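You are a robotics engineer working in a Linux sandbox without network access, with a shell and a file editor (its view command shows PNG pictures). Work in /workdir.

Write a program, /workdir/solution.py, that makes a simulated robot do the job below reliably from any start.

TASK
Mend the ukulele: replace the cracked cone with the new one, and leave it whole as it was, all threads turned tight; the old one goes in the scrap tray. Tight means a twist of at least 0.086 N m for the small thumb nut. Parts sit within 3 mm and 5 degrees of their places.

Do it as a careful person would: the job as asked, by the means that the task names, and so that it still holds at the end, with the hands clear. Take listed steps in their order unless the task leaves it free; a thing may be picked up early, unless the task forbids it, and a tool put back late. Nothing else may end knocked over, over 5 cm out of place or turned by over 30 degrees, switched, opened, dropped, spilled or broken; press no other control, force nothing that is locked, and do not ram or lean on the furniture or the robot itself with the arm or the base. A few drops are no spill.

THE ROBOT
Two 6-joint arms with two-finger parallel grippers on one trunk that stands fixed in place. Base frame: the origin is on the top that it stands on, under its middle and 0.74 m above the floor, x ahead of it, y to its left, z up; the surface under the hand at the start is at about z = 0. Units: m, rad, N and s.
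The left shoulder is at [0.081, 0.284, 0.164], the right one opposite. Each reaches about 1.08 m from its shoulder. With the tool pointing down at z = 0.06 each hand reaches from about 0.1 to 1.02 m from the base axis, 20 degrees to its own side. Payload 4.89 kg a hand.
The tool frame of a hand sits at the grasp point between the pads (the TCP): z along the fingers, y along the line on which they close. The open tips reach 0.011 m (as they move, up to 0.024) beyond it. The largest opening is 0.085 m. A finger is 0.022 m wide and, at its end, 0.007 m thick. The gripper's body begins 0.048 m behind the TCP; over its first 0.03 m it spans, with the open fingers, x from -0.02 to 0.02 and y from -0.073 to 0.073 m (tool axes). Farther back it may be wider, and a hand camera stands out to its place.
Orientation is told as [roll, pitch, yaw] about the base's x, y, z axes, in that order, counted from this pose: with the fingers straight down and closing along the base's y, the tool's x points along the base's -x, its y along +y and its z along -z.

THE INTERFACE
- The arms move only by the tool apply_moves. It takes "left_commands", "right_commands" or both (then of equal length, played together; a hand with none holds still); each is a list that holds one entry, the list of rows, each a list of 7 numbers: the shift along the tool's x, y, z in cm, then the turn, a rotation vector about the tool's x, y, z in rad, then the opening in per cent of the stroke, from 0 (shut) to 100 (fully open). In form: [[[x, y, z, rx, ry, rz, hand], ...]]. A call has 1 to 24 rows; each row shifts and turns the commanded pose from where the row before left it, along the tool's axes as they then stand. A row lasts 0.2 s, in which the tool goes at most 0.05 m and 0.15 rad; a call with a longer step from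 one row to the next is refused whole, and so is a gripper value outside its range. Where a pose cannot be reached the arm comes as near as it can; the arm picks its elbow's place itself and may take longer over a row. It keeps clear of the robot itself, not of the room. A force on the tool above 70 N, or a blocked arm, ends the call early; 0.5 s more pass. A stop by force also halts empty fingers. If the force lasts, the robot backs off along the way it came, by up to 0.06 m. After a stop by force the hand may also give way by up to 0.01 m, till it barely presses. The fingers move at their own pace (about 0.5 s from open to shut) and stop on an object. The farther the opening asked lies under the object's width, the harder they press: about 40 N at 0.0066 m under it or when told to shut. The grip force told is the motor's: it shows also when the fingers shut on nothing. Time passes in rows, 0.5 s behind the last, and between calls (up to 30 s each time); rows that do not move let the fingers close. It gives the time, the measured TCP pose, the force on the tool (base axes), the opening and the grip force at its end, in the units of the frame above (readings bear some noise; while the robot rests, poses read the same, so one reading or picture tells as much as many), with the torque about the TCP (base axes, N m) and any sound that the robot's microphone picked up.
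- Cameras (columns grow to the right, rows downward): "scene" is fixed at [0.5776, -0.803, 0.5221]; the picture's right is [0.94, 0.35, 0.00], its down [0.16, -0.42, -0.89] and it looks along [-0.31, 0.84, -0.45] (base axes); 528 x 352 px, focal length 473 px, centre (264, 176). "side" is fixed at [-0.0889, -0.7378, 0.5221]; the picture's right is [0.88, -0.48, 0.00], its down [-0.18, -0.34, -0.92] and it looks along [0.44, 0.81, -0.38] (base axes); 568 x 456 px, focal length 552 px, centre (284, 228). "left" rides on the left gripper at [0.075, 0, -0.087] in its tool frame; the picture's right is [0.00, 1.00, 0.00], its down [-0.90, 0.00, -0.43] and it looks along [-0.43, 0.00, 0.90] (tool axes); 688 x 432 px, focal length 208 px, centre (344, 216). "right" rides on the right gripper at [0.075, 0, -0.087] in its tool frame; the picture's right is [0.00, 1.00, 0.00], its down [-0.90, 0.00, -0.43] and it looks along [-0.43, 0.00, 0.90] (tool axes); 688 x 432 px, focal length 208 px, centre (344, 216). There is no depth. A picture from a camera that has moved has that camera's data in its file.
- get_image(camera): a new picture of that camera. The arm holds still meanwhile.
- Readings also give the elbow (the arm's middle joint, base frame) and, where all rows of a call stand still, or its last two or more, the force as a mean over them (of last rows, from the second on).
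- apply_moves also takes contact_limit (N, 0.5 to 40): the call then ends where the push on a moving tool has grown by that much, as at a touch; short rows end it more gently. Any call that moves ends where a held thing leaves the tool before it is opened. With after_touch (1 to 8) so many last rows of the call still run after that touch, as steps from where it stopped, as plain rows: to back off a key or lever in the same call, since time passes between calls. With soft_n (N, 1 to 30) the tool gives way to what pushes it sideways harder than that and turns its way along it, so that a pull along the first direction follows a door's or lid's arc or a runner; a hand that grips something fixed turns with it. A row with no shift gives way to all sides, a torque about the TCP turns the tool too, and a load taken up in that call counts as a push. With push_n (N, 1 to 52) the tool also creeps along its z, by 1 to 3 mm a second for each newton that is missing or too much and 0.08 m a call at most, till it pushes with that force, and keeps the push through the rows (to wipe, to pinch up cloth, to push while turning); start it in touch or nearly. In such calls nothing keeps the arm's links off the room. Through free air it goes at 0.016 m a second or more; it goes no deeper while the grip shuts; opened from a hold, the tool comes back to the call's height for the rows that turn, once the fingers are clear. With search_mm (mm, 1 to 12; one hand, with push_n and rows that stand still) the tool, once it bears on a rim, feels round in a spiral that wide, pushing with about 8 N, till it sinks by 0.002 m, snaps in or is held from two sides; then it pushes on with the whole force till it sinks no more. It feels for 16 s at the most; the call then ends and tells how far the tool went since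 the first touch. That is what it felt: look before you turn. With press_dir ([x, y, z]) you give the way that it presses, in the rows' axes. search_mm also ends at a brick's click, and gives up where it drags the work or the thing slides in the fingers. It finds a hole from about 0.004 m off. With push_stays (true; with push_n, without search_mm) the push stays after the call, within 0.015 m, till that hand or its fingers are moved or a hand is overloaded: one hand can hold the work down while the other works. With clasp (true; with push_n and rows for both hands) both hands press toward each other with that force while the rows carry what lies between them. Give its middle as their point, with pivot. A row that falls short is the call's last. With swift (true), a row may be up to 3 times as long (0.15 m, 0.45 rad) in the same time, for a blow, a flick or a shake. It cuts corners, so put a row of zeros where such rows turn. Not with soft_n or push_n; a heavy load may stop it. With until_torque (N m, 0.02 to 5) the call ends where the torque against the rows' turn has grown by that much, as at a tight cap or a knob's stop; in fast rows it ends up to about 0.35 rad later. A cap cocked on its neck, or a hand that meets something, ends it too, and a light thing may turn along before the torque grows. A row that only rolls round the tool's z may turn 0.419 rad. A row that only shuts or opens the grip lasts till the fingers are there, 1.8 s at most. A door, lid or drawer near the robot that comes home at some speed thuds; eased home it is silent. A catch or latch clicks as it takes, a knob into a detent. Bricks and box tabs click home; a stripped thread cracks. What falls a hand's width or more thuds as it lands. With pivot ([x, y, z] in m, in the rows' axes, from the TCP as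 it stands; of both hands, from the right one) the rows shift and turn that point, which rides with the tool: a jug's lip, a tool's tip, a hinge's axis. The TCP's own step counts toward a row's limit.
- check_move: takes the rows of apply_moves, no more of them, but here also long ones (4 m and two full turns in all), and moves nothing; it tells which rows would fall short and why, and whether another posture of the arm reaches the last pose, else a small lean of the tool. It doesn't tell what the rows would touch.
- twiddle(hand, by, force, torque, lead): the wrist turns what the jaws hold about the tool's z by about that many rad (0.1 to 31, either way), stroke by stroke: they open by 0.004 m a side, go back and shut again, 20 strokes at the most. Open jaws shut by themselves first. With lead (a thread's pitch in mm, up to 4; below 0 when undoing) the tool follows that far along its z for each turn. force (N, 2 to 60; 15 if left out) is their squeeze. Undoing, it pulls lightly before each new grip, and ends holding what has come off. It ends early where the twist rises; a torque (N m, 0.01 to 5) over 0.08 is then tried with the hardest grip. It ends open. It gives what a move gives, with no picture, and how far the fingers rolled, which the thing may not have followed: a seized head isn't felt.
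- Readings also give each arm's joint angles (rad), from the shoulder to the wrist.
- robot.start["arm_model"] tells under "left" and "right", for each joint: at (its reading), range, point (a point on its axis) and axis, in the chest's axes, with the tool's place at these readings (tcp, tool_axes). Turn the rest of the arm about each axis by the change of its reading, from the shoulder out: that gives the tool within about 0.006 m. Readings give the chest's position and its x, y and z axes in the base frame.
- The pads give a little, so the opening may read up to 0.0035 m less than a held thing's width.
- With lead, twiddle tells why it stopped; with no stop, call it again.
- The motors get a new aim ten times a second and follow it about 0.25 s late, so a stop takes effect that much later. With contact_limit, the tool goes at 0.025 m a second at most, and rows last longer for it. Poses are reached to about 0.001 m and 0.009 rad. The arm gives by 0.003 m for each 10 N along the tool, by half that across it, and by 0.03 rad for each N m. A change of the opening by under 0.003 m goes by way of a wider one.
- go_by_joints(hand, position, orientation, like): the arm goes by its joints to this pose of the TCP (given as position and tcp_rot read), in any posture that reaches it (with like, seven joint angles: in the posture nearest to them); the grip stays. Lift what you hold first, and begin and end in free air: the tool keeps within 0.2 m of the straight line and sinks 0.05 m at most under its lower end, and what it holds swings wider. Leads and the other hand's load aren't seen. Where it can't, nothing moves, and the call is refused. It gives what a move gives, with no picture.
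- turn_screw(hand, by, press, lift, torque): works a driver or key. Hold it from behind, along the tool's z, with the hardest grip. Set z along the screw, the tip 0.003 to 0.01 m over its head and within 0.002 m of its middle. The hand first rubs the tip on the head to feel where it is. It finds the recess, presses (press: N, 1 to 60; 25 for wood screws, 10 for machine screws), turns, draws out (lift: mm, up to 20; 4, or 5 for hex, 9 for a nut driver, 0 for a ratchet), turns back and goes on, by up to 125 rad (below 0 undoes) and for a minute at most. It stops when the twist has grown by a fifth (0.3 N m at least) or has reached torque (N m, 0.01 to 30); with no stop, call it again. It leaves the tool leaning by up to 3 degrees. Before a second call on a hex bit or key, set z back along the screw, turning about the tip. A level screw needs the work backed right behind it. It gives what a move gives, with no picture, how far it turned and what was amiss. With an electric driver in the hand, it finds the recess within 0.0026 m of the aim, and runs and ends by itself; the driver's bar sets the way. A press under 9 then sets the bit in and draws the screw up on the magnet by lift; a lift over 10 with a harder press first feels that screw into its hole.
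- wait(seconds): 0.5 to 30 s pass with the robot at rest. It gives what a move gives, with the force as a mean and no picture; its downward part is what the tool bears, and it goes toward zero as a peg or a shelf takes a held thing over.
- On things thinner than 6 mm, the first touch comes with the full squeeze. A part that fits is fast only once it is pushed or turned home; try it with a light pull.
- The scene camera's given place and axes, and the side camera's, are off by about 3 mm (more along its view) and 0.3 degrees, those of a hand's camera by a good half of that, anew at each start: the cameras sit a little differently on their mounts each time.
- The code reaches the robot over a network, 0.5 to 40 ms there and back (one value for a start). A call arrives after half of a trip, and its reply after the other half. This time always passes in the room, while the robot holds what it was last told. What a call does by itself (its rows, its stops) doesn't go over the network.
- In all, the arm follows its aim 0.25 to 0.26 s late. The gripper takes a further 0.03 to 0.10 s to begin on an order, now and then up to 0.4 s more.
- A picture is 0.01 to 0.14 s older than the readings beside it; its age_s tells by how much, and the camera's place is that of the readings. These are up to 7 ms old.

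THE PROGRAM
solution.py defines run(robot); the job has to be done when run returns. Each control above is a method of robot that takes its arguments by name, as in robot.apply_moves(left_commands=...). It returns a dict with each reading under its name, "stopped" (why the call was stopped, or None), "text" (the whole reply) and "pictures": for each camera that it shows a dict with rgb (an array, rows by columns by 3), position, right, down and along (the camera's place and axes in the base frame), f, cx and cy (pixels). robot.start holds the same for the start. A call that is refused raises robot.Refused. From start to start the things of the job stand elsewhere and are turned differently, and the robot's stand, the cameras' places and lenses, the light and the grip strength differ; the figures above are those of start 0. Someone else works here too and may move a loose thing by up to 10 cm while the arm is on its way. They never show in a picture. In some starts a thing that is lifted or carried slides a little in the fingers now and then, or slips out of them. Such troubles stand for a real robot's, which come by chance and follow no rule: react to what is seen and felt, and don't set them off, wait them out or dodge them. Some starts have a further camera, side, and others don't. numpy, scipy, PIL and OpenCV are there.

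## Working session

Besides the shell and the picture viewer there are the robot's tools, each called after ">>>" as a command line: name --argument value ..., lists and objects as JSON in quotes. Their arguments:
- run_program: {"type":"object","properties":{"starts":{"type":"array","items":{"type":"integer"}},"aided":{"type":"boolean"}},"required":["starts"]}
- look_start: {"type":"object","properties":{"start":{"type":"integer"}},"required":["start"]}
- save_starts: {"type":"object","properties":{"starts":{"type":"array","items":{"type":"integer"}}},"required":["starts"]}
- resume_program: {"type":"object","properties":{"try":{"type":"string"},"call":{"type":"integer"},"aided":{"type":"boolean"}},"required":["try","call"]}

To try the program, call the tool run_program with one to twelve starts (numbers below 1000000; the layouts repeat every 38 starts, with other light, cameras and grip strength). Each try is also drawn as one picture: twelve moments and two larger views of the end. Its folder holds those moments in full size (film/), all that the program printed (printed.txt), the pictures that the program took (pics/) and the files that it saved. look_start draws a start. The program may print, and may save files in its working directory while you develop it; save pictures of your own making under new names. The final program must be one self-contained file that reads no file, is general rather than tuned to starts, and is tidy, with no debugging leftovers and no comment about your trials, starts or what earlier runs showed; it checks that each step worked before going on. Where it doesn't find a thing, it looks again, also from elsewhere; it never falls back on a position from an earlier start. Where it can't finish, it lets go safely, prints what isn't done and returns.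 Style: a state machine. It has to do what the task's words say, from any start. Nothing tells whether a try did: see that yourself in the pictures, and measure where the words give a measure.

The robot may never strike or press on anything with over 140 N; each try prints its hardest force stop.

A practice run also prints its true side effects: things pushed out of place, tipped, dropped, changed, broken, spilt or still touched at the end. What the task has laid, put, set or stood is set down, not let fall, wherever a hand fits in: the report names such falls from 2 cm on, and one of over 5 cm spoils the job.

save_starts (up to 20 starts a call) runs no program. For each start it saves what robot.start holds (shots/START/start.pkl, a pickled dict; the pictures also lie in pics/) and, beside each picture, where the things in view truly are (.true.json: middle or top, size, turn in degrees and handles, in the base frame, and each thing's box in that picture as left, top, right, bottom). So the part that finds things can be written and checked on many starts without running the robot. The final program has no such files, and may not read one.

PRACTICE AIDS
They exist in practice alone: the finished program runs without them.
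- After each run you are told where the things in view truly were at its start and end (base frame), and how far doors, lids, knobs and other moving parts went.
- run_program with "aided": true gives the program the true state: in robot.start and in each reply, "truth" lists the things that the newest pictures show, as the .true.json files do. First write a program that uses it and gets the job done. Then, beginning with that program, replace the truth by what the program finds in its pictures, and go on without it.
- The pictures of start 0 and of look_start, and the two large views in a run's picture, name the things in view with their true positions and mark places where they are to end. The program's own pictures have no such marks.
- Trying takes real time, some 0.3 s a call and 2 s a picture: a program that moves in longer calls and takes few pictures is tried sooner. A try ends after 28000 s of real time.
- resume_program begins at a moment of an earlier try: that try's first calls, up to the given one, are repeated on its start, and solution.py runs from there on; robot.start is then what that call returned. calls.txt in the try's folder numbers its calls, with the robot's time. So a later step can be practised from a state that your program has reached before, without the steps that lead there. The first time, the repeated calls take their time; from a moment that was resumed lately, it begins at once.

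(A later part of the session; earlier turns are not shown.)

```bash
cd /workdir; sed -n '14,135p' runs/010_start24/log.txt | grep -v "^\[[0-9]* c[0-9]*\] *pic\|see BODY" | cut -c1-135 | sed -n '5,100p'
```

```text
[39 c31]   see NEW_CONE <365.3 -425.6 0.0|0.1 0.0 0.0> s0.12 TRUE(324 274 f0 y19 t0)
[43 c36]   see TRAY <541.3 273.4 0.0|22.4 0.0 0.0> s0.03 TRUE(615 270 f0 y-26 t0)
[46 c39]   see TRAY <615.1 272.6 0.0|63.5 0.0 0.0> s0.95 TRUE(615 270 f0 y-26 t0)
[46 c39] ===== unscrew
[52 c45] settle <356.8 113.8 132.8|0.0 0.0 0.0> 0.0007 -> None <357.0 114.3 132.5|0.1 -0.1 -0.1> F[-0.5, -0.3, 0.0] gap30.1
[54 c46] feel_to <356.8 113.8 112.8|0.0 0.0 0.0> 5.0000 0.0030 -> False <356.8 113.5 113.5|-0.2 0.3 0.0> F[1.1, -0.1, 0.6] gap30.1
[54 c46] settle <356.8 113.8 112.8|0.0 0.0 0.0> -> None <356.8 113.5 113.5|-0.2 0.3 0.0> F[1.1, -0.1, 0.6] gap30.1
[128 c47] twiddle -25 30 0.3000 -> . <356.5 113.2 115.0|119.8 0.4 -0.1> F[0.2, -0.5, 0.2] gap27.6 rolled -17.802 T[0.0, -0.02, -0.01]
[198 c48] twiddle -25 30 0.3000 -> . <355.9 113.6 117.2|119.6 0.4 -0.8> F[0.3, 0.4, -0.2] gap26.9 rolled -15.708 T[0.02, -0.02, -0.02]
[227 c49]  STOP it has come off its thread and is still held
[227 c49] twiddle -25 30 0.3000 -> . <355.3 114.2 122.4|119.5 0.2 -0.6> F[-0.7, 0.4, -0.5] gap18.0 rolled -6.283 T[0.01, -0.01, -0.02]
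[227 c49] > set_down <357.2 -84.2 73.0|0.1 0.0 0.0>
[227 c49]  > carry <357.2 -84.2 73.0|0.1 0.0 0.0> 0.0080
[229 c50]      ~ <356.1 115.1 107.0|119.5 0.2 -0.6> TRUE(356 115 f106 y118 t2) gap18.0
[229 c51]       ~ <356.1 115.1 106.9|119.5 0.2 -0.6> TRUE(356 115 f106 y118 t2) gap18.0
[229 c52]      see NUT <357.2 113.1 111.3|119.3 22.8 -0.7> s0.50 TRUE(356 115 f106 y118 t2)
[229 c52]   check_hold -> True <-2.3 0.0 -30.4|0.0 22.6 0.0>
[234 c53]      ~ <357.6 -85.5 107.8|0.3 -0.0 -0.3> TRUE(358 -86 f101 y-1 t22) gap18.0
[234 c54]       ~ <357.7 -85.2 107.8|0.3 -0.0 -0.3> TRUE(359 -85 f101 y-1 t22) gap18.0
[234 c55]      see NUT <364.5 -85.2 101.9|0.5 -21.7 -0.3> s0.57 TRUE(359 -85 f101 y-1 t22)
[234 c55]   check_hold -> True <1.6 0.0 -38.6|0.0 1.0 -0.0>
[236 c56]       ~ <356.9 -83.9 81.4|0.1 0.1 -0.0> TRUE(355 -84 f85 y-1 t0) gap18.0
[236 c56]   feel_to <354.9 -84.2 119.5|-0.0 -1.0 0.0> 4.0000 0.0050 -> False <354.7 -83.9 119.9|0.1 -0.9 -0.0> F[0.7, 0.6, -0.1] gap18.
[239 c57]       ~ <357.3 -83.9 69.7|-0.2 0.1 -0.0> TRUE(355 -84 f73 y-2 t0) gap18.0
[239 c57]   feel_to <354.9 -84.2 107.5|-0.0 -1.0 0.0> -> True <355.1 -83.9 108.2|-0.2 -0.9 -0.0> F[0.2, 0.2, -0.2] gap18.0
[239 c57]  lower <357.2 -84.2 73.0|0.1 0.0 0.0> -> -0.0033 <1.6 0.0 -38.6|0.0 1.0 -0.0>
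[239 c57]  > let_go
[240 c58]      ~ <357.3 -83.9 69.6|-0.2 0.1 -0.0> TRUE(355 -84 f73 y-2 t0) gap31.7
[241 c59]  > find tail nut
[244 c63]     see NUT <355.0 -84.2 73.0|-0.2 0.0 0.0> s0.82 TRUE(355 -84 f73 y-2 t0)
[244 c63] ===== unscrew
[247 c68] settle <422.4 -22.0 123.3|-0.0 0.0 0.0> 0.0007 -> None <422.3 -22.4 123.3|-0.2 0.1 0.1> F[-0.1, 0.5, -0.2] gap29.5
[249 c69] feel_to <422.4 -22.0 103.3|-0.0 0.0 0.0> 5.0000 0.0030 -> False <422.3 -22.1 102.8|-0.2 0.1 0.1> F[0.0, 0.2, 0.9] gap29.5
[249 c69] settle <422.4 -22.0 103.3|-0.0 0.0 0.0> -> None <422.3 -22.1 102.8|-0.2 0.1 0.1> F[0.0, 0.2, 0.9] gap29.5
[323 c70] twiddle -25 30 0.3000 -> . <422.4 -21.4 104.5|109.6 0.0 0.4> F[0.4, -0.6, -1.1] gap27.5 rolled -17.628 T[-0.02, 0.02, -0.02]
[393 c71] twiddle -25 30 0.3000 -> . <421.9 -20.0 106.2|109.2 0.7 0.2> F[-0.2, -0.3, 0.1] gap27.5 rolled -15.708 T[0.0, 0.0, -0.01]
[423 c72]  STOP it has come off its thread and is still held
[423 c72] twiddle -25 30 0.3000 -> . <422.0 -19.9 111.4|119.0 0.6 0.2> F[0.5, 0.4, -0.9] gap18.1 rolled -6.458 T[-0.03, -0.04, -0.02]
[423 c72] > set_down <404.6 -78.1 73.0|0.3 0.0 0.0>
[423 c72]  > carry <404.6 -78.1 73.0|0.3 0.0 0.0> 0.0080
[423 c73]      ~ <421.8 -20.4 90.8|119.0 0.6 0.2> TRUE(422 -20 f91 y125 t1) gap18.1
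[424 c74]       ~ <421.9 -20.5 90.8|119.0 0.6 0.2> TRUE(422 -20 f92 y125 t1) gap18.1
[424 c75]      see NUT <427.2 -29.9 110.1|119.0 8.6 0.2> s0.48 TRUE(422 -20 f92 y125 t1)
[424 c75]   check_hold -> True <-11.0 -0.0 -9.1|-0.0 8.1 0.0>
[428 c76]      ~ <404.7 -78.2 90.8|0.1 -0.1 -0.1> TRUE(417 -78 f73 y6 t8) gap18.1
[429 c77]       ~ <404.7 -78.3 90.7|0.2 0.0 -0.1> TRUE(417 -78 f73 y6 t8) gap18.1
[429 c78]      see NUT <438.0 -78.3 56.3|0.2 -16.5 -0.1> s0.99 TRUE(417 -78 f73 y6 t8)
[429 c78]   check_hold -> True <17.2 -0.0 -47.9|-0.0 -8.5 0.0>
[431 c79]       ~ <404.3 -78.5 81.9|0.1 0.1 -0.1> TRUE(392 -78 f103 y6 t9) gap18.1
[431 c79]   feel_to <394.7 -78.1 130.9|0.0 8.5 -0.0> 4.0000 0.0050 -> False <394.5 -78.4 131.8|0.1 8.6 -0.1> F[-0.5, -0.1, 0.0] gap18.1
[434 c80]       ~ <406.2 -77.8 68.4|0.1 -0.0 0.4> TRUE(393 -78 f89 y6 t9) gap18.1
[434 c80]   feel_to <394.7 -78.1 118.9|0.0 8.5 -0.0> -> False <396.2 -78.2 118.3|0.2 8.4 0.4> F[0.4, 0.0, -0.1] gap18.1
[434 c80]  lower <404.6 -78.1 73.0|0.3 0.0 0.0> -> -0.0046 <17.2 -0.0 -47.9|-0.0 -8.5 0.0>
[434 c80]  > let_go
[435 c81]      ~ <406.2 -77.8 68.5|0.1 -0.0 0.4> TRUE(378 -75 f70 y-13 t90) gap31.7
[436 c82]  > find far nut
[439 c86]     see NUT <399.9 -75.8 73.0|0.1 0.0 0.0> s0.02 TRUE(378 -75 f70 y-13 t90)
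[444 c91]     see NUT <353.7 128.3 73.0|0.1 0.0 0.0> s0.41 TRUE(289 -22 f75 y1 t0)
[444 c91]     see NUT <345.2 127.3 73.0|0.1 0.0 0.0> s0.27 TRUE(289 -22 f75 y1 t0)
[444 c91]     see NUT <362.0 127.3 73.0|0.1 0.0 0.0> s0.29 TRUE(289 -22 f75 y1 t0)
[444 c91]     see NUT <345.2 127.2 73.0|0.1 0.0 0.0> s0.27 TRUE(289 -22 f75 y1 t0)
[444 c91]     see NUT <345.2 127.3 73.0|0.1 0.0 0.0> s0.27 TRUE(289 -22 f75 y1 t0)
[444 c91]     see NUT <365.9 150.4 0.0|0.1 0.0 0.0> s0.31 TRUE(289 -22 f75 y1 t0)
[444 c91]     see NUT <342.2 150.1 0.0|0.1 0.0 0.0> s0.31 TRUE(289 -22 f75 y1 t0)
[444 c91]     see NUT <365.9 150.4 0.0|0.1 0.0 0.0> s0.31 TRUE(289 -22 f75 y1 t0)
[444 c91]     see NUT <342.2 150.0 0.0|0.1 0.0 0.0> s0.31 TRUE(289 -22 f75 y1 t0)
[449 c96]     see NUT <348.3 132.4 73.0|0.1 0.0 0.0> s0.51 TRUE(289 -22 f75 y1 t0)
[454 c101]     see NUT <289.7 -23.2 73.0|0.1 0.0 0.0> s0.76 TRUE(289 -22 f75 y1 t0)
[454 c101]     see NUT <346.7 100.5 73.0|0.1 0.0 0.0> s0.71 TRUE(289 -22 f75 y1 t0)
[454 c101]     see NUT <377.8 -72.3 73.0|0.1 0.0 0.0> s0.46 TRUE(378 -75 f70 y-13 t90)
[454 c101]     see NUT <361.4 100.6 73.0|0.1 0.0 0.0> s0.61 TRUE(289 -22 f75 y1 t0)
[461 c107]     see NUT <290.2 -21.7 73.0|0.1 0.0 0.0> s0.78 TRUE(289 -22 f75 y1 t0)
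[461 c107] ===== unscrew
[463 c111] settle <289.4 -22.0 123.3|-0.0 0.0 0.0> 0.0007 -> None <289.2 -22.7 123.9|0.3 0.0 0.1> F[-0.3, -0.4, -0.3] gap30.4
[465 c112] feel_to <289.4 -22.0 103.3|-0.0 0.0 0.0> 5.0000 0.0030 -> False <289.8 -21.9 103.6|0.3 0.0 0.1> F[0.1, -0.5, -0.8] gap30.4
[468 c116] settle <289.4 -22.0 103.3|-0.0 0.0 0.0> -> None <289.1 -22.2 103.1|-0.3 0.0 0.1> F[-0.6, 0.1, 0.8] gap30.4
[540 c117] twiddle -25 30 0.3000 -> . <289.2 -21.4 104.9|99.8 -0.7 0.7> F[0.4, 0.8, 0.5] gap27.4 rolled -17.453 T[0.0, 0.02, 0.03]
[610 c118] twiddle -25 30 0.3000 -> . <289.1 -20.8 106.7|99.9 -1.0 1.0> F[0.0, 0.2, -0.4] gap27.4 rolled -15.708 T[0.01, 0.01, 0.0]
[640 c119]  STOP it has come off its thread and is still held
[640 c119] twiddle -25 30 0.3000 -> . <288.7 -20.4 111.4|99.6 -1.0 0.8> F[0.1, -0.7, -0.2] gap17.1 rolled -6.283 T[-0.01, 0.03, -0.02]
[640 c119] > set_down <308.2 -77.8 73.0|0.9 0.0 0.0>
[640 c119]  > carry <308.2 -77.8 73.0|0.9 0.0 0.0> 0.0080
[641 c120]      ~ <288.2 -20.3 91.8|99.6 -1.0 0.8> TRUE(288 -20 f92 y115 t2) gap17.1
[642 c121]       ~ <288.2 -20.3 91.7|99.6 -1.0 0.8> TRUE(288 -20 f92 y115 t2) gap17.1
[642 c122]      see NUT <286.5 -9.7 93.5|98.2 -60.7 1.6> s0.62 TRUE(288 -20 f92 y115 t2)
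[642 c122]   check_hold -> True <10.8 -0.0 -26.7|0.0 -59.7 -0.0>
[647 c123]      ~ <309.0 -77.9 91.6|0.2 -0.1 0.1> TRUE(309 -78 f91 y8 t58) gap17.1
[647 c124]       ~ <309.0 -77.9 91.1|0.4 -0.1 0.0> TRUE(309 -78 f90 y8 t58) gap17.1
[647 c125]      see NUT <309.8 -77.9 89.5|0.3 -7.2 0.0> s0.56 TRUE(309 -78 f90 y8 t58)
[647 c125]   check_hold -> True <12.6 -0.0 -26.8|0.0 -66.8 -0.0>
[649 c126]       ~ <308.0 -77.4 81.0|-0.0 0.1 -0.1> TRUE(309 -77 f82 y6 t66) gap17.1
[649 c126]   feel_to <327.9 -77.8 103.1|-0.0 66.8 -0.0> 4.0000 0.0050 -> False <327.7 -77.4 103.1|-0.2 66.9 -0.2> F[-0.4, 0.3, 0.2] gap
[652 c127]       ~ <308.2 -77.5 70.6|-0.0 0.3 -0.0> TRUE(309 -77 f72 y6 t66) gap17.1
```

```bash
cd /workdir; ls; wc -l dev/src/*.py dev/hook.py; cat dev/src/a_geom.py dev/src/b_vision.py
```

```text
dev
mont.py
pics
runs
shots
solution.py
start0
   73 dev/src/a_geom.py
  291 dev/src/b_vision.py
   82 dev/src/c_shapes.py
  149 dev/src/d_arm.py
  549 dev/src/e_job.py
   83 dev/hook.py
 1227 total
"""Mend the resonator ukulele: take it apart, scrap the cracked cone, fit the new one, rebuild it.

The job runs as a state machine (see Job). Everything is found with the hand cameras by fitting
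the outlines of the known shapes to the pictures. A hand's frame has its origin at the TCP and its
z pointing from the fingers to the wrist; a thing's frame has its origin under its middle and z up.
"""
import copy
import enum
import math

import cv2
import numpy as np
from scipy.optimize import least_squares
from scipy.spatial.transform import Rotation

PI = math.pi
MM = 0.001
TOOL_AXES = np.array([-1.0, 1.0, -1.0])     # hand axes to tool axes, and back


# ---------------------------------------------------------------- frames

def frames(values):
    """The 4 x 4 poses for rows of x, y, z, yaw, pitch and roll."""
    poses = np.tile(np.eye(4), (len(values), 1, 1))
    poses[:, :3, :3] = Rotation.from_euler("xyz", values[:, :2:-1]).as_matrix()
    poses[:, :3, 3] = values[:, :3]
    return poses


def frame(x=0.0, y=0.0, z=0.0, yaw=0.0, pitch=0.0, roll=0.0):
    return frames(np.array([[x, y, z, yaw, pitch, roll]]))[0]


def frame_mm(x=0.0, y=0.0, z=0.0, yaw=0.0):
    return frame(x * MM, y * MM, z * MM, yaw)


def place_of(pose):
    return pose[:3, 3]


def angles_of(pose):
    """Yaw, pitch and roll."""
    return Rotation.from_matrix(pose[:3, :3]).as_euler("xyz")[::-1]


def tilt_of(pose):
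    return math.acos(min(1.0, max(-1.0, pose[2, 2])))


def raised(pose, height):
    return frame(z=height) @ pose


def apply(pose, points):
    return points @ pose[:3, :3].T + pose[:3, 3]


def wrap(angle, period=2 * PI):
    return (angle + period / 2) % period - period / 2


def unit(vectors):
    return vectors / (np.linalg.norm(vectors, axis=-1, keepdims=True) + 1e-12)


def apart(first, second):
    """The level distance between two poses."""
    return float(np.linalg.norm(place_of(first)[:2] - place_of(second)[:2]))


inverse = np.linalg.inv


# ---------------------------------------------------------------- pictures

def ramp(value, low, high):
    return np.clip((value - low) / (high - low), 0.0, 1.0)


def finger_reach(gap):
    """How far the finger tips reach beyond the TCP at this opening."""
    return float(np.interp(gap, [0.017, 0.025, 0.039, 0.051, 0.085],
                           [0.0243, 0.0239, 0.0227, 0.0208, 0.0108]))


def shades_of(rgb):
    """Maps that are about 1 higher on things of one colour than around them."""
    rgb = rgb.astype(np.float32)
    red, green, blue = rgb[..., 0], rgb[..., 1], rgb[..., 2]
    peak = rgb.max(axis=2)
    level = peak + 12
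    light = np.log(rgb.mean(axis=2) + 10) / 0.7
    red_lead, green_lead = (red - green) / level, (green - blue) / level
    slope_u, slope_v = (cv2.Sobel(light, cv2.CV_32F, *way, scale=1 / 8) for way in ((1, 0), (0, 1)))
    uu, uv, vv = (cv2.GaussianBlur(product, (0, 0), 1.2)
                  for product in (slope_u * slope_u, slope_u * slope_v, slope_v * slope_v))
    return {
        "rgb": rgb,
        "grain": np.dstack([uu - vv, 2 * uv]) / (uu + vv + 0.0008)[..., None],
        "blue": ramp(blue - red, -30, 60),
        "brass": ramp(green_lead, 0.18, 0.40) * ramp(red_lead, 0.45, 0.35),
        "grey": ramp((peak - rgb.min(axis=2)) / level, 0.38, 0.18),
        "red": ramp(red_lead, 0.33, 0.50),
        "wood": ramp(abs(red_lead - 0.20), 0.12, 0.09) * ramp(abs(green_lead - 0.23), 0.11, 0.08),
        "light": light,
        "dark": -light,
    }


class View:
    """A hand camera's picture, with the pose that the hand had."""

    def __init__(self, picture, hand, mount, gap):
        self.shades = shades_of(picture["rgb"])
        self.focal = float(picture["f"])
        self.middle = np.array([picture["cx"], picture["cy"]], float) - 0.5
        self.hand = hand
        self.set_mount(mount)
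        self.shades["seen"] = self._past_fingers(gap)

    def set_mount(self, mount):
        self.to_camera = inverse(self.hand @ mount)

    def _past_fingers(self, gap):
        """1 where the gripper does not hide the room."""
        seen = np.ones(self.shades["light"].shape, np.float32)
        tip, inner = -finger_reach(gap) / MM, gap / 2 / MM
        sections = [(11.5, inner - 0.3, inner + 8.5, tip - 0.5),       # half width, from y, to y, z
                    (12.0, inner - 0.3, inner + 10, tip + 18),
                    (14.0, inner - 0.3, inner + 24, tip + 36),
                    (16.0, inner / 2 - 2, inner / 2 + 50, 45.0),
                    (22.0, -10.0, 60.0, 55.0),
                    (30.0, -10.0, 60.0, 80.0)]
        for side in (1, -1):
            corners = [[(x, side * y, z) for x in (-wide, wide) for y in (near, far)]
                       for wide, near, far, z in sections]
            for lower, upper in zip(corners, corners[1:]):
                self._hide(seen, apply(self.hand, np.array(lower + upper) * MM))
        return seen

    def without(self, points):
        """The same view, with the part of it that these points cover counted as hidden."""
        view = copy.copy(self)
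        view.shades = dict(self.shades, seen=self.shades["seen"].copy())
        view._hide(view.shades["seen"], points)
        return view

    def _hide(self, seen, points):
        cv2.fillConvexPoly(seen, cv2.convexHull(np.round(self.project(points)).astype(np.int32)), 0.0)

    def project(self, points):
        local = apply(self.to_camera, points)
        return self.middle + self.focal * local[..., :2] / np.maximum(local[..., 2:], 0.005)

    def sample(self, shade, pixels):
        """A shade at these pixels, which come in rows and columns."""
        return cv2.remap(self.shades[shade], pixels.astype(np.float32), None, cv2.INTER_LINEAR)

    def flatten(self, shade, grid, height):
        """A shade as it lies on a level plane, seen from above."""
        return self.sample(shade, self.project(np.dstack([grid, np.full(grid.shape[:2], height)])))

    def trace(self, pose, points, tangents):
        """The pixels of a thing's edge points and their outward directions in the picture."""
        pixels = self.project(apply(pose, points))
        along = unit(self.project(apply(pose, points + 0.1 * MM * tangents)) - pixels)
        return pixels, np.stack([-along[:, 1], along[:, 0]], axis=1)


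def grid_round(centre, half, cell):
    steps = np.arange(-round(half / cell), round(half / cell) + 1) * cell
    return np.dstack(np.meshgrid(centre[0] + steps, centre[1] + steps, indexing="ij"))


# ---------------------------------------------------------------- shapes (given in mm)

def ring(radius, z, x=0.0, y=0.0, count=32):
    turn = np.arange(count) * 2 * PI / count
    return np.stack([x + radius * np.cos(turn), y + radius * np.sin(turn), np.full(count, z)], 1)


def drum(radius, bottom, top, count=32):
    return np.vstack([ring(radius, bottom, count=count), ring(radius, top, count=count)])


def block(xs, ys, zs):
    return np.array([(x, y, z) for x in xs for y in ys for z in zs], float)


class Lines:
    """Closed edges on a thing's top. Going along each, the shade is high on the left."""

    def __init__(self, shade, *loops):
        self.shade = shade
        self.points = np.vstack(loops) * MM
        self.tangents = unit(np.vstack([np.roll(p, -1, 0) - np.roll(p, 1, 0) for p in loops]))

    def edges(self, view, pose):
        return self.points, self.tangents


class Solids:
    """Convex bodies of one shade, whose joint silhouette is the edge."""

    def __init__(self, shade, *bodies):
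        self.shade = shade
        self.bodies = [body * MM for body in bodies]
        self.points = np.vstack(self.bodies)

    def edges(self, view, pose):
        shadows = [view.project(apply(pose, body)).astype(np.float32) for body in self.bodies]
        orders = [cv2.convexHull(s, clockwise=True, returnPoints=False).ravel() for s in shadows]
        hulls = [shadow[order] for shadow, order in zip(shadows, orders)]
        points, tangents = [], []
        for body, order, hull in zip(self.bodies, orders, hulls):
            sides = np.roll(hull, -1, 0) - hull
            lengths = np.linalg.norm(sides, axis=1) + 1e-9
            ends = np.cumsum(lengths)
            run = (np.arange(64) + 0.5) * ends[-1] / 64
            side = np.searchsorted(ends, run)
            share = (1 - (ends[side] - run) / lengths[side])[:, None]
            corners, steps = body[order], np.roll(body[order], -1, 0) - body[order]
            bare = [all(cv2.pointPolygonTest(other, (float(u), float(v)), True) < -0.3
                        for other in hulls if other is not hull)
                    for u, v in hull[side] + share * sides[side]]
            points.append((corners[side] + share * steps[side])[bare])
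            tangents.append(unit(steps[side])[bare])
        return np.vstack(points), np.vstack(tangents)


class Shape:
    """What a thing looks like: its edges, and its plan view for the first rough search."""

    def __init__(self, plan, *groups):
        self.plan = plan * MM
        self.groups = groups
        self.points = np.vstack([group.points for group in groups])

    def scores(self, view, poses, slack=1.25):
        """For each of some nearby poses, the share of the edges in view that show there."""
        poses = np.asarray(poses)
        middle = poses[np.argmin(((poses - poses.mean(axis=0)) ** 2).sum(axis=(1, 2)))]
        total = 0.0
        for group in self.groups:
            points, tangents = group.edges(view, middle)
            outward = view.trace(middle, points, tangents)[1] * slack
            pixels = view.project(points @ poses[:, :3, :3].transpose(0, 2, 1) + poses[:, None, :3, 3])
            inner, outer = pixels - outward, pixels + outward
            seen = view.sample("seen", inner) * view.sample("seen", outer)
            drop = view.sample(group.shade, inner) - view.sample(group.shade, outer)
            total += (seen * ramp(drop, 0.1, 0.5)).sum(1) / np.maximum(seen.sum(1), len(points) / 4)
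        return total / len(self.groups)

    def score(self, view, pose):
        return float(self.scores(view, [pose])[0])

    def match(self, view, pose, reach):
        """Looks for each edge within reach pixels. Gives a function: how far a pose misses them."""
        steps = np.arange(-reach - 3.25, reach + 3.26, 0.5)
        between = steps[3:-4] + 0.25
        window = (abs(between) <= reach) * (1 - abs(between) / (4 * reach))
        found = []
        for group in self.groups:
            points, tangents = group.edges(view, pose)
            pixels, outward = view.trace(pose, points, tangents)
            across = pixels[:, None] + steps[:, None] * outward[:, None]
            shade = view.sample(group.shade, across)
            right_way = ramp(shade[:, :-7] - shade[:, 7:], 0.15, 0.5)
            change = np.linalg.norm(np.diff(view.sample("rgb", across), axis=1), axis=2)[:, 3:-3]
            best = (cv2.blur(change, (3, 1)) * right_way * window).argmax(axis=1)
            mass = change ** 2 * (abs(between - between[best, None]) <= 1.01)
            edge = pixels + ((mass * between).sum(1) / (mass.sum(1) + 1e-9))[:, None] * outward
            seen = view.sample("seen", edge[:, None] + np.array([[-1.5], [1.5]]) * outward[:, None])
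            found.append((points, edge, outward, right_way[np.arange(len(best)), best] * seen.min(1)))
        points, edge, outward, weight = (np.concatenate(column) for column in zip(*found))
        return lambda at: weight * ((view.project(apply(at, points)) - edge) * outward).sum(1)

    def spots(self, view, centre, half, level, yaws, count):
        """The likeliest poses for the thing standing at this level, by its plan view."""
        size = np.linalg.norm(self.plan[:, :2], axis=1).max()
        cell = min(size / 6, 4 * MM)
        grid = grid_round(centre, half + size, cell)
        height = level + self.plan[0, 2]
        seen = view.flatten("seen", grid, height)
        shade = view.flatten(self.groups[0].shade, grid, height)
        shade = np.where(seen > 0.99, shade - np.median(shade), 0).astype(np.float32)
        radius = round(size / cell) + 5
        answers = []
        for yaw in yaws:
            inside = np.zeros((2 * radius + 1,) * 2, np.float32)
            corners = apply(frame(yaw=yaw), self.plan)[:, 1::-1] / cell + radius
            cv2.fillPoly(inside, [np.round(corners).astype(np.int32)], 1.0)
            core = cv2.erode(inside, np.ones((3, 3)))
            band = cv2.dilate(inside, np.ones((9, 9))) - cv2.dilate(inside, np.ones((3, 3)))
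            kernel = core / core.sum() - band / band.sum()
            answers.append(cv2.filter2D(shade, -1, kernel, borderType=cv2.BORDER_CONSTANT))
        best, turn = np.max(answers, axis=0), np.argmax(answers, axis=0)
        best[np.linalg.norm(grid - centre[:2], axis=2) > half] = 0
        poses = []
        while len(poses) < count and best.max() > 0.12:
            at = np.unravel_index(best.argmax(), best.shape)
            poses.append(frame(*grid[at], level, yaws[turn[at]]))
            best[np.linalg.norm(grid - grid[at], axis=2) < size] = 0
        return poses

    def scan(self, views, pose, spread, pivot=None, counts=9):
        """The best pose on a grid of shifts and turns about the pivot, up to spread each way."""
        pivot = pose if pivot is None else pivot
        axes = [np.linspace(-1, 1, n) if s else [0.0] for s, n in zip(spread, np.broadcast_to(counts, 6))]
        shares = np.stack(np.meshgrid(*axes, indexing="ij"), axis=-1).reshape(-1, 6)
        poses = pivot @ frames(shares * spread) @ inverse(pivot) @ pose
        scores = sum(self.scores(view, poses, slack) for view in views for slack in (1.25, 2.5))
        return poses[np.argmax(scores - 0.01 * (shares ** 2).sum(1))]

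    def fit(self, views, pose, spread, pivot=None):
        """Draws a nearly right pose onto the edges in the pictures. Gives the pose and its score."""
        pivot = pose if pivot is None else pivot
        spread = np.array(spread, float)
        free = np.flatnonzero(spread)
        rest = inverse(pivot) @ pose

        def moved(values):
            change = np.zeros(6)
            change[free] = values * spread[free]
            return pivot @ frame(*change) @ rest

        def misses(values):
            at = moved(values)
            return np.concatenate([match(at) for match in matches] + [0.5 * values])

        values = np.zeros(len(free))
        for reach in (3.0, 2.0, 1.5):
            matches = [self.match(view, moved(values), reach) for view in views]
            values = least_squares(misses, values, loss="cauchy", f_scale=reach / 4, max_nfev=12).x
        pose = moved(values)
        return pose, float(np.mean([self.score(view, pose) for view in views]))

    def find_near(self, views, pose, spread, pivot=None, counts=9):
        return self.fit(views, self.scan(views, pose, spread, pivot, counts), spread, pivot)


def calibrate(views, shape, pose, mount):
    """Finds where the camera truly sits on its hand, from several views of one level thing."""
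    spread = np.array([3 * MM] * 3 + [0.01] * 3 + [10 * MM, 10 * MM, 0.05])

    def unpack(values):
        change = values * spread
        seat = mount @ frame(*change[:6])
        for view in views:
            view.set_mount(seat)
        return seat, pose @ frame(change[6], change[7], 0.0, change[8])

    def misses(values):
        at = unpack(values)[1]
        return np.concatenate([match(at) for match in matches] + [0.5 * values])

    values = np.zeros(9)
    for reach in (8.0, 5.0, 3.0, 2.0, 1.5):
        matches = [shape.match(view, unpack(values)[1], reach) for view in views]
        values = least_squares(misses, values, loss="cauchy", f_scale=reach / 4, max_nfev=15).x
    mount, pose = unpack(values)
    return mount, pose, min(shape.score(view, pose) for view in views)
```

```bash
cd /workdir; cat dev/src/c_shapes.py dev/src/d_arm.py
```

```text
# ---------------------------------------------------------------- the things (mm)

# The ukulele's frame lies on its top, over the middle of the well, with the neck toward -y.
TOP_HEIGHT = 73 * MM
BODY_RADII = [      # the edge of the painted top round (0, -50), from the tail on, every 3 degrees
    156.9, 157.0, 157.2, 157.6, 158.1, 158.6, 159.1, 159.6, 159.8, 159.9, 159.5, 158.7, 157.4,
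    155.5, 153.3, 150.7, 147.7, 144.3, 140.6, 136.6, 132.3, 127.8, 123.0, 118.1, 113.1, 108.0,
    102.9, 97.9, 93.4, 89.5, 86.3, 83.7, 81.7, 80.3, 79.4, 79.0, 79.0, 79.5, 80.6, 82.4, 84.8,
    88.6, 93.9, 101.1, 110.0, 119.4, 128.2, 135.5, 141.4, 146.4, 150.4, 153.2, 155.2, 156.4,
    157.3, 157.6, 157.6, 157.5, 157.3, 157.1, 157.0]


def body_outline():
    radii = np.array(BODY_RADII + BODY_RADII[-2:0:-1])
    turn = np.radians(3 * np.arange(len(radii)))
    return np.stack([-radii * np.sin(turn), radii * np.cos(turn) - 50, np.full(len(radii), -0.25)], 1)


def plate_holes():
    """The four fields of sound holes in the cover plate."""
    return [ring(2.3, 2.0, radius * math.cos(turn), radius * math.sin(turn), count=6)
            for radius, count in ((40, 3), (50, 4), (60, 5), (69, 4))
            for quarter in range(4)
            for turn in (quarter + 0.5) * PI / 2 + (np.arange(count) - (count - 1) / 2) * 9.6 / radius]


def oblong(half_x, half_y, z):
    return np.array([(half_x, -half_y, z), (half_x, half_y, z), (-half_x, half_y, z), (-half_x, -half_y, z)], float)


BODY = Shape(body_outline(), Lines("blue", body_outline()))
PLATE = Shape(ring(92, 2), Lines("grey", ring(92, 2, count=72)), Lines("dark", *plate_holes()))
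NUT = Shape(ring(9, 10), Solids("brass", drum(8.7, 6, 14.8), drum(5.8, 0, 6)),
            Lines("dark", ring(2.3, 14.8, count=24)))
TAILPIECE = Shape(oblong(17, 25, 4),
                  Solids("brass", block((-17, 17), (-25, 25), (0, 3)), block((-17, 17), (-25, -18), (0, 11.4))))
BISCUIT = Shape(ring(20, 12), Solids("dark", drum(20, 6, 13.5)),
                Solids("light", block((-17.8, 17.8), (-2, 2), (13.5, 21.5))))
NEW_CONE = Shape(ring(74, 2), Solids("grey", np.vstack([drum(74, 0, 1.9, count=64), ring(20, 27)])))
TRAY = Shape(oblong(90, 90, 25), Solids("red", block((-89, 89), (-89, 89), (0, 35))))


class RidgedCone(Shape):
    """The old cone has the colour of the table, so it is told by the run of its ridges."""

    def __init__(self):
        loops = [ring(radius, (74 - radius) * 0.39, count=48) for radius in np.arange(26, 73, 3.3)]
        super().__init__(ring(74, 2), Lines("light", *loops, ring(10.5, 27), ring(20, 27)))

    def scores(self, view, poses, slack=None):
        poses = np.asarray(poses)
        lines = self.groups[0]
        turned = poses[:, :3, :3].transpose(0, 2, 1)
        pixels = view.project(lines.points @ turned + poses[:, None, :3, 3])
        ahead = view.project((lines.points + 0.1 * MM * lines.tangents) @ turned + poses[:, None, :3, 3])
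        along = unit(ahead - pixels)
        grain = view.sample("grain", pixels)
        agree = (grain[..., 0] * (along[..., 1] ** 2 - along[..., 0] ** 2)
                 - grain[..., 1] * 2 * along[..., 0] * along[..., 1])
        seen = view.sample("seen", pixels)
        return (seen * agree).sum(1) / np.maximum(seen.sum(1), seen.shape[1] * 0.6)

    def fit(self, views, pose, spread, pivot=None):
        for share in (0.6, 0.3, 0.12):
            pose = self.scan(views, pose, np.array(spread) * share, pivot, counts=5)
        return pose, float(np.mean([self.score(view, pose) for view in views]))

    def spots(self, view, centre, half, level, yaws, count):
        places = grid_round(centre, half, 12 * MM).reshape(-1, 2)
        poses = np.tile(frame(z=level), (len(places), 1, 1))
        poses[:, :2, 3] = places
        scores = np.concatenate([self.scores(view, some) for some in np.array_split(poses, 16)])
        best = []
        while len(best) < count and scores.max() > 0.25:
            best.append(poses[scores.argmax()])
            scores[np.linalg.norm(places - place_of(best[-1])[:2], axis=1) < 0.07] = 0
        return best


OLD_CONE = RidgedCone()


# ---------------------------------------------------------------- the arms

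class Trouble(Exception):
    """A step did not work out; it may be tried again."""


class Arm:
    """One arm with its gripper and its hand camera."""

    STROKE = 0.085
    REST_ROUTES = {     # bearing from the arm's foot, distance from it, height and yaw of the hand
        "left": [(-0.7, 0.34, 0.62, -0.3), (-1.2, 0.29, 0.66, -0.8), (-1.7, 0.28, 0.66, -1.2)],
        "right": [(-0.2, 0.36, 0.60, 0.0), (-0.85, 0.28, 0.66, -1.3)],
    }

    def __init__(self, robot, side):
        self.robot, self.side = robot, side
        self.read(robot.start)
        self.opening = self.STROKE
        self.resting = False
        self.calibrated = False
        self.hurried = False        # whether the last move was fast enough to leave a sway
        self.foot = np.add(robot.start["chest position"], robot.start["arm_model"][side]["point"][0])[:2]
        picture = robot.start["pictures"][side]
        camera = np.eye(4)
        camera[:3] = np.stack([picture[key] for key in ("right", "down", "along", "position")], axis=1)
        self.mount = inverse(self.pose) @ camera

    def read(self, reply):
        roll, pitch, yaw = reply[self.side + "_tcp_rot"]
        joints = reply[self.side + "_joint angles"]
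        wound = (joints[6] - joints[0]) * (1 if self.side == "left" else -1)
        self.angles = np.array([wound + wrap(yaw - wound), pitch, roll])
        self.pose = frame(*reply[self.side + "_position"], *self.angles)
        self.gap = reply[self.side + "_finger_gap"]
        return reply

    def look(self):
        if self.hurried:
            self._stand()
        picture = self.robot.get_image(camera=self.side)["pictures"][self.side]
        return View(picture, self.pose, self.mount, self.gap)

    def _row(self, start, end):
        change = inverse(start) @ end
        turn = Rotation.from_matrix(change[:3, :3]).as_rotvec()
        row = [*(place_of(change) * TOOL_AXES * 100), *(turn * TOOL_AXES), self.opening / self.STROKE * 100]
        return [float(value) for value in row]

    def _rows_to(self, target, step, share=1.0):
        """Rows along the straight line, with the wrist winding the way that has room."""
        angles = angles_of(target)
        angles[0] = wrap(angles[0] - 0.9) + 0.9
        start = np.concatenate([place_of(self.pose), self.angles])
        way = (np.concatenate([place_of(target), angles]) - start) * share
        count = max(1, math.ceil(np.linalg.norm(way[:3]) / step), math.ceil(np.abs(way[3:]).sum() / 0.14))
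        poses = frames(start + np.linspace(0, 1, count + 1)[:, None] * way)
        return [self._row(first, second) for first, second in zip(poses, poses[1:])]

    def _play(self, rows, **options):
        """Runs the rows. Tells whether a touch that was asked for ended them."""
        self.hurried = np.linalg.norm(rows[-1][:3]) > 0.6 or np.linalg.norm(rows[-1][3:6]) > 0.03
        for first in range(0, len(rows), 24):
            commands = {self.side + "_commands": [rows[first:first + 24]]}
            stopped = self.read(self.robot.apply_moves(**commands, **options))["stopped"]
            if stopped and "left the tool" in stopped:
                raise Trouble("the part left the fingers")
            if stopped and not options:
                raise Trouble("the arm was stopped on its way")
            if stopped:
                return True
        return False

    def _stand(self, count=1, **options):
        return self._play([self._row(self.pose, self.pose)] * count, **options)

    def misses(self, target):
        """The distance and the angle by which the hand is off a pose."""
        change = inverse(target) @ self.pose
        return np.linalg.norm(place_of(change)), Rotation.from_matrix(change[:3, :3]).magnitude()

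    def reaches(self, target):
        commands = {self.side + "_commands": [self._rows_to(target, 0.1)[:24]]}
        return not any("fall short" in key for key in self.robot.check_move(**commands))

    def move(self, target, step=0.04):
        self._play(self._rows_to(target, step))
        distance, angle = self.misses(target)
        if distance > 0.012 or angle > 0.08:
            raise Trouble(f"the {self.side} arm cannot get there")

    def settle(self, target, within=0.35 * MM):
        """Works off the small error that friction leaves after a move."""
        for _ in range(10):
            distance, angle = self.misses(target)
            if apart(self.pose, target) < within and distance < 3 * within and angle < 20 * within:
                break
            self._play(self._rows_to(target, 0.02, 1.0 if distance > 2 * MM else 0.7))

    def feel_to(self, target, force=3.0, step=MM):
        """Goes slowly toward a pose. Tells whether it touched something."""
        return self._play(self._rows_to(target, step), contact_limit=force)

    def wriggle(self, width_mm):
        """Presses a held part lightly and feels round for the hole or stud under it."""
        self._stand(2, push_n=5, search_mm=width_mm)

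    def open_to(self, width):
        if width != self.opening:
            self.opening = min(width, self.STROKE)
            self._stand()

    def shut(self):
        self.opening = 0.0
        self._stand(2)

    def twiddle(self, turn, force, torque):
        """Turns a nut along its thread, tightening if turn is above 0. Gives the reply."""
        reply = self.read(self.robot.twiddle(hand=self.side, by=turn, force=force, torque=torque,
                                             lead=math.copysign(THREAD_PITCH_MM, turn)))
        self.opening = 0.0 if "come off" in (reply["stopped"] or "") else self.gap
        return reply

    def rise_to(self, height, step=0.04):
        if self.pose[2, 3] < height - 2 * MM:
            self.move(raised(self.pose, height - self.pose[2, 3]), step)

    def _rest_route(self):
        return [frame(*(self.foot + far * np.array([math.cos(bearing), math.sin(bearing)])), height, yaw)
                for bearing, far, height, yaw in self.REST_ROUTES[self.side]]

    def rest(self):
        """Folds the arm up, out of the other one's way."""
        if not self.resting:
            self.rise_to(HIGH)
            for pose in self._rest_route():
                self.move(pose)
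            self.resting = True

    def wake(self, over):
        """Brings the hand high over a place."""
        if self.resting:
            for pose in self._rest_route()[-2::-1]:
                self.move(pose)
            self.resting = False
        self.rise_to(HIGH)
        self.move(frame(over[0], over[1], HIGH))
```

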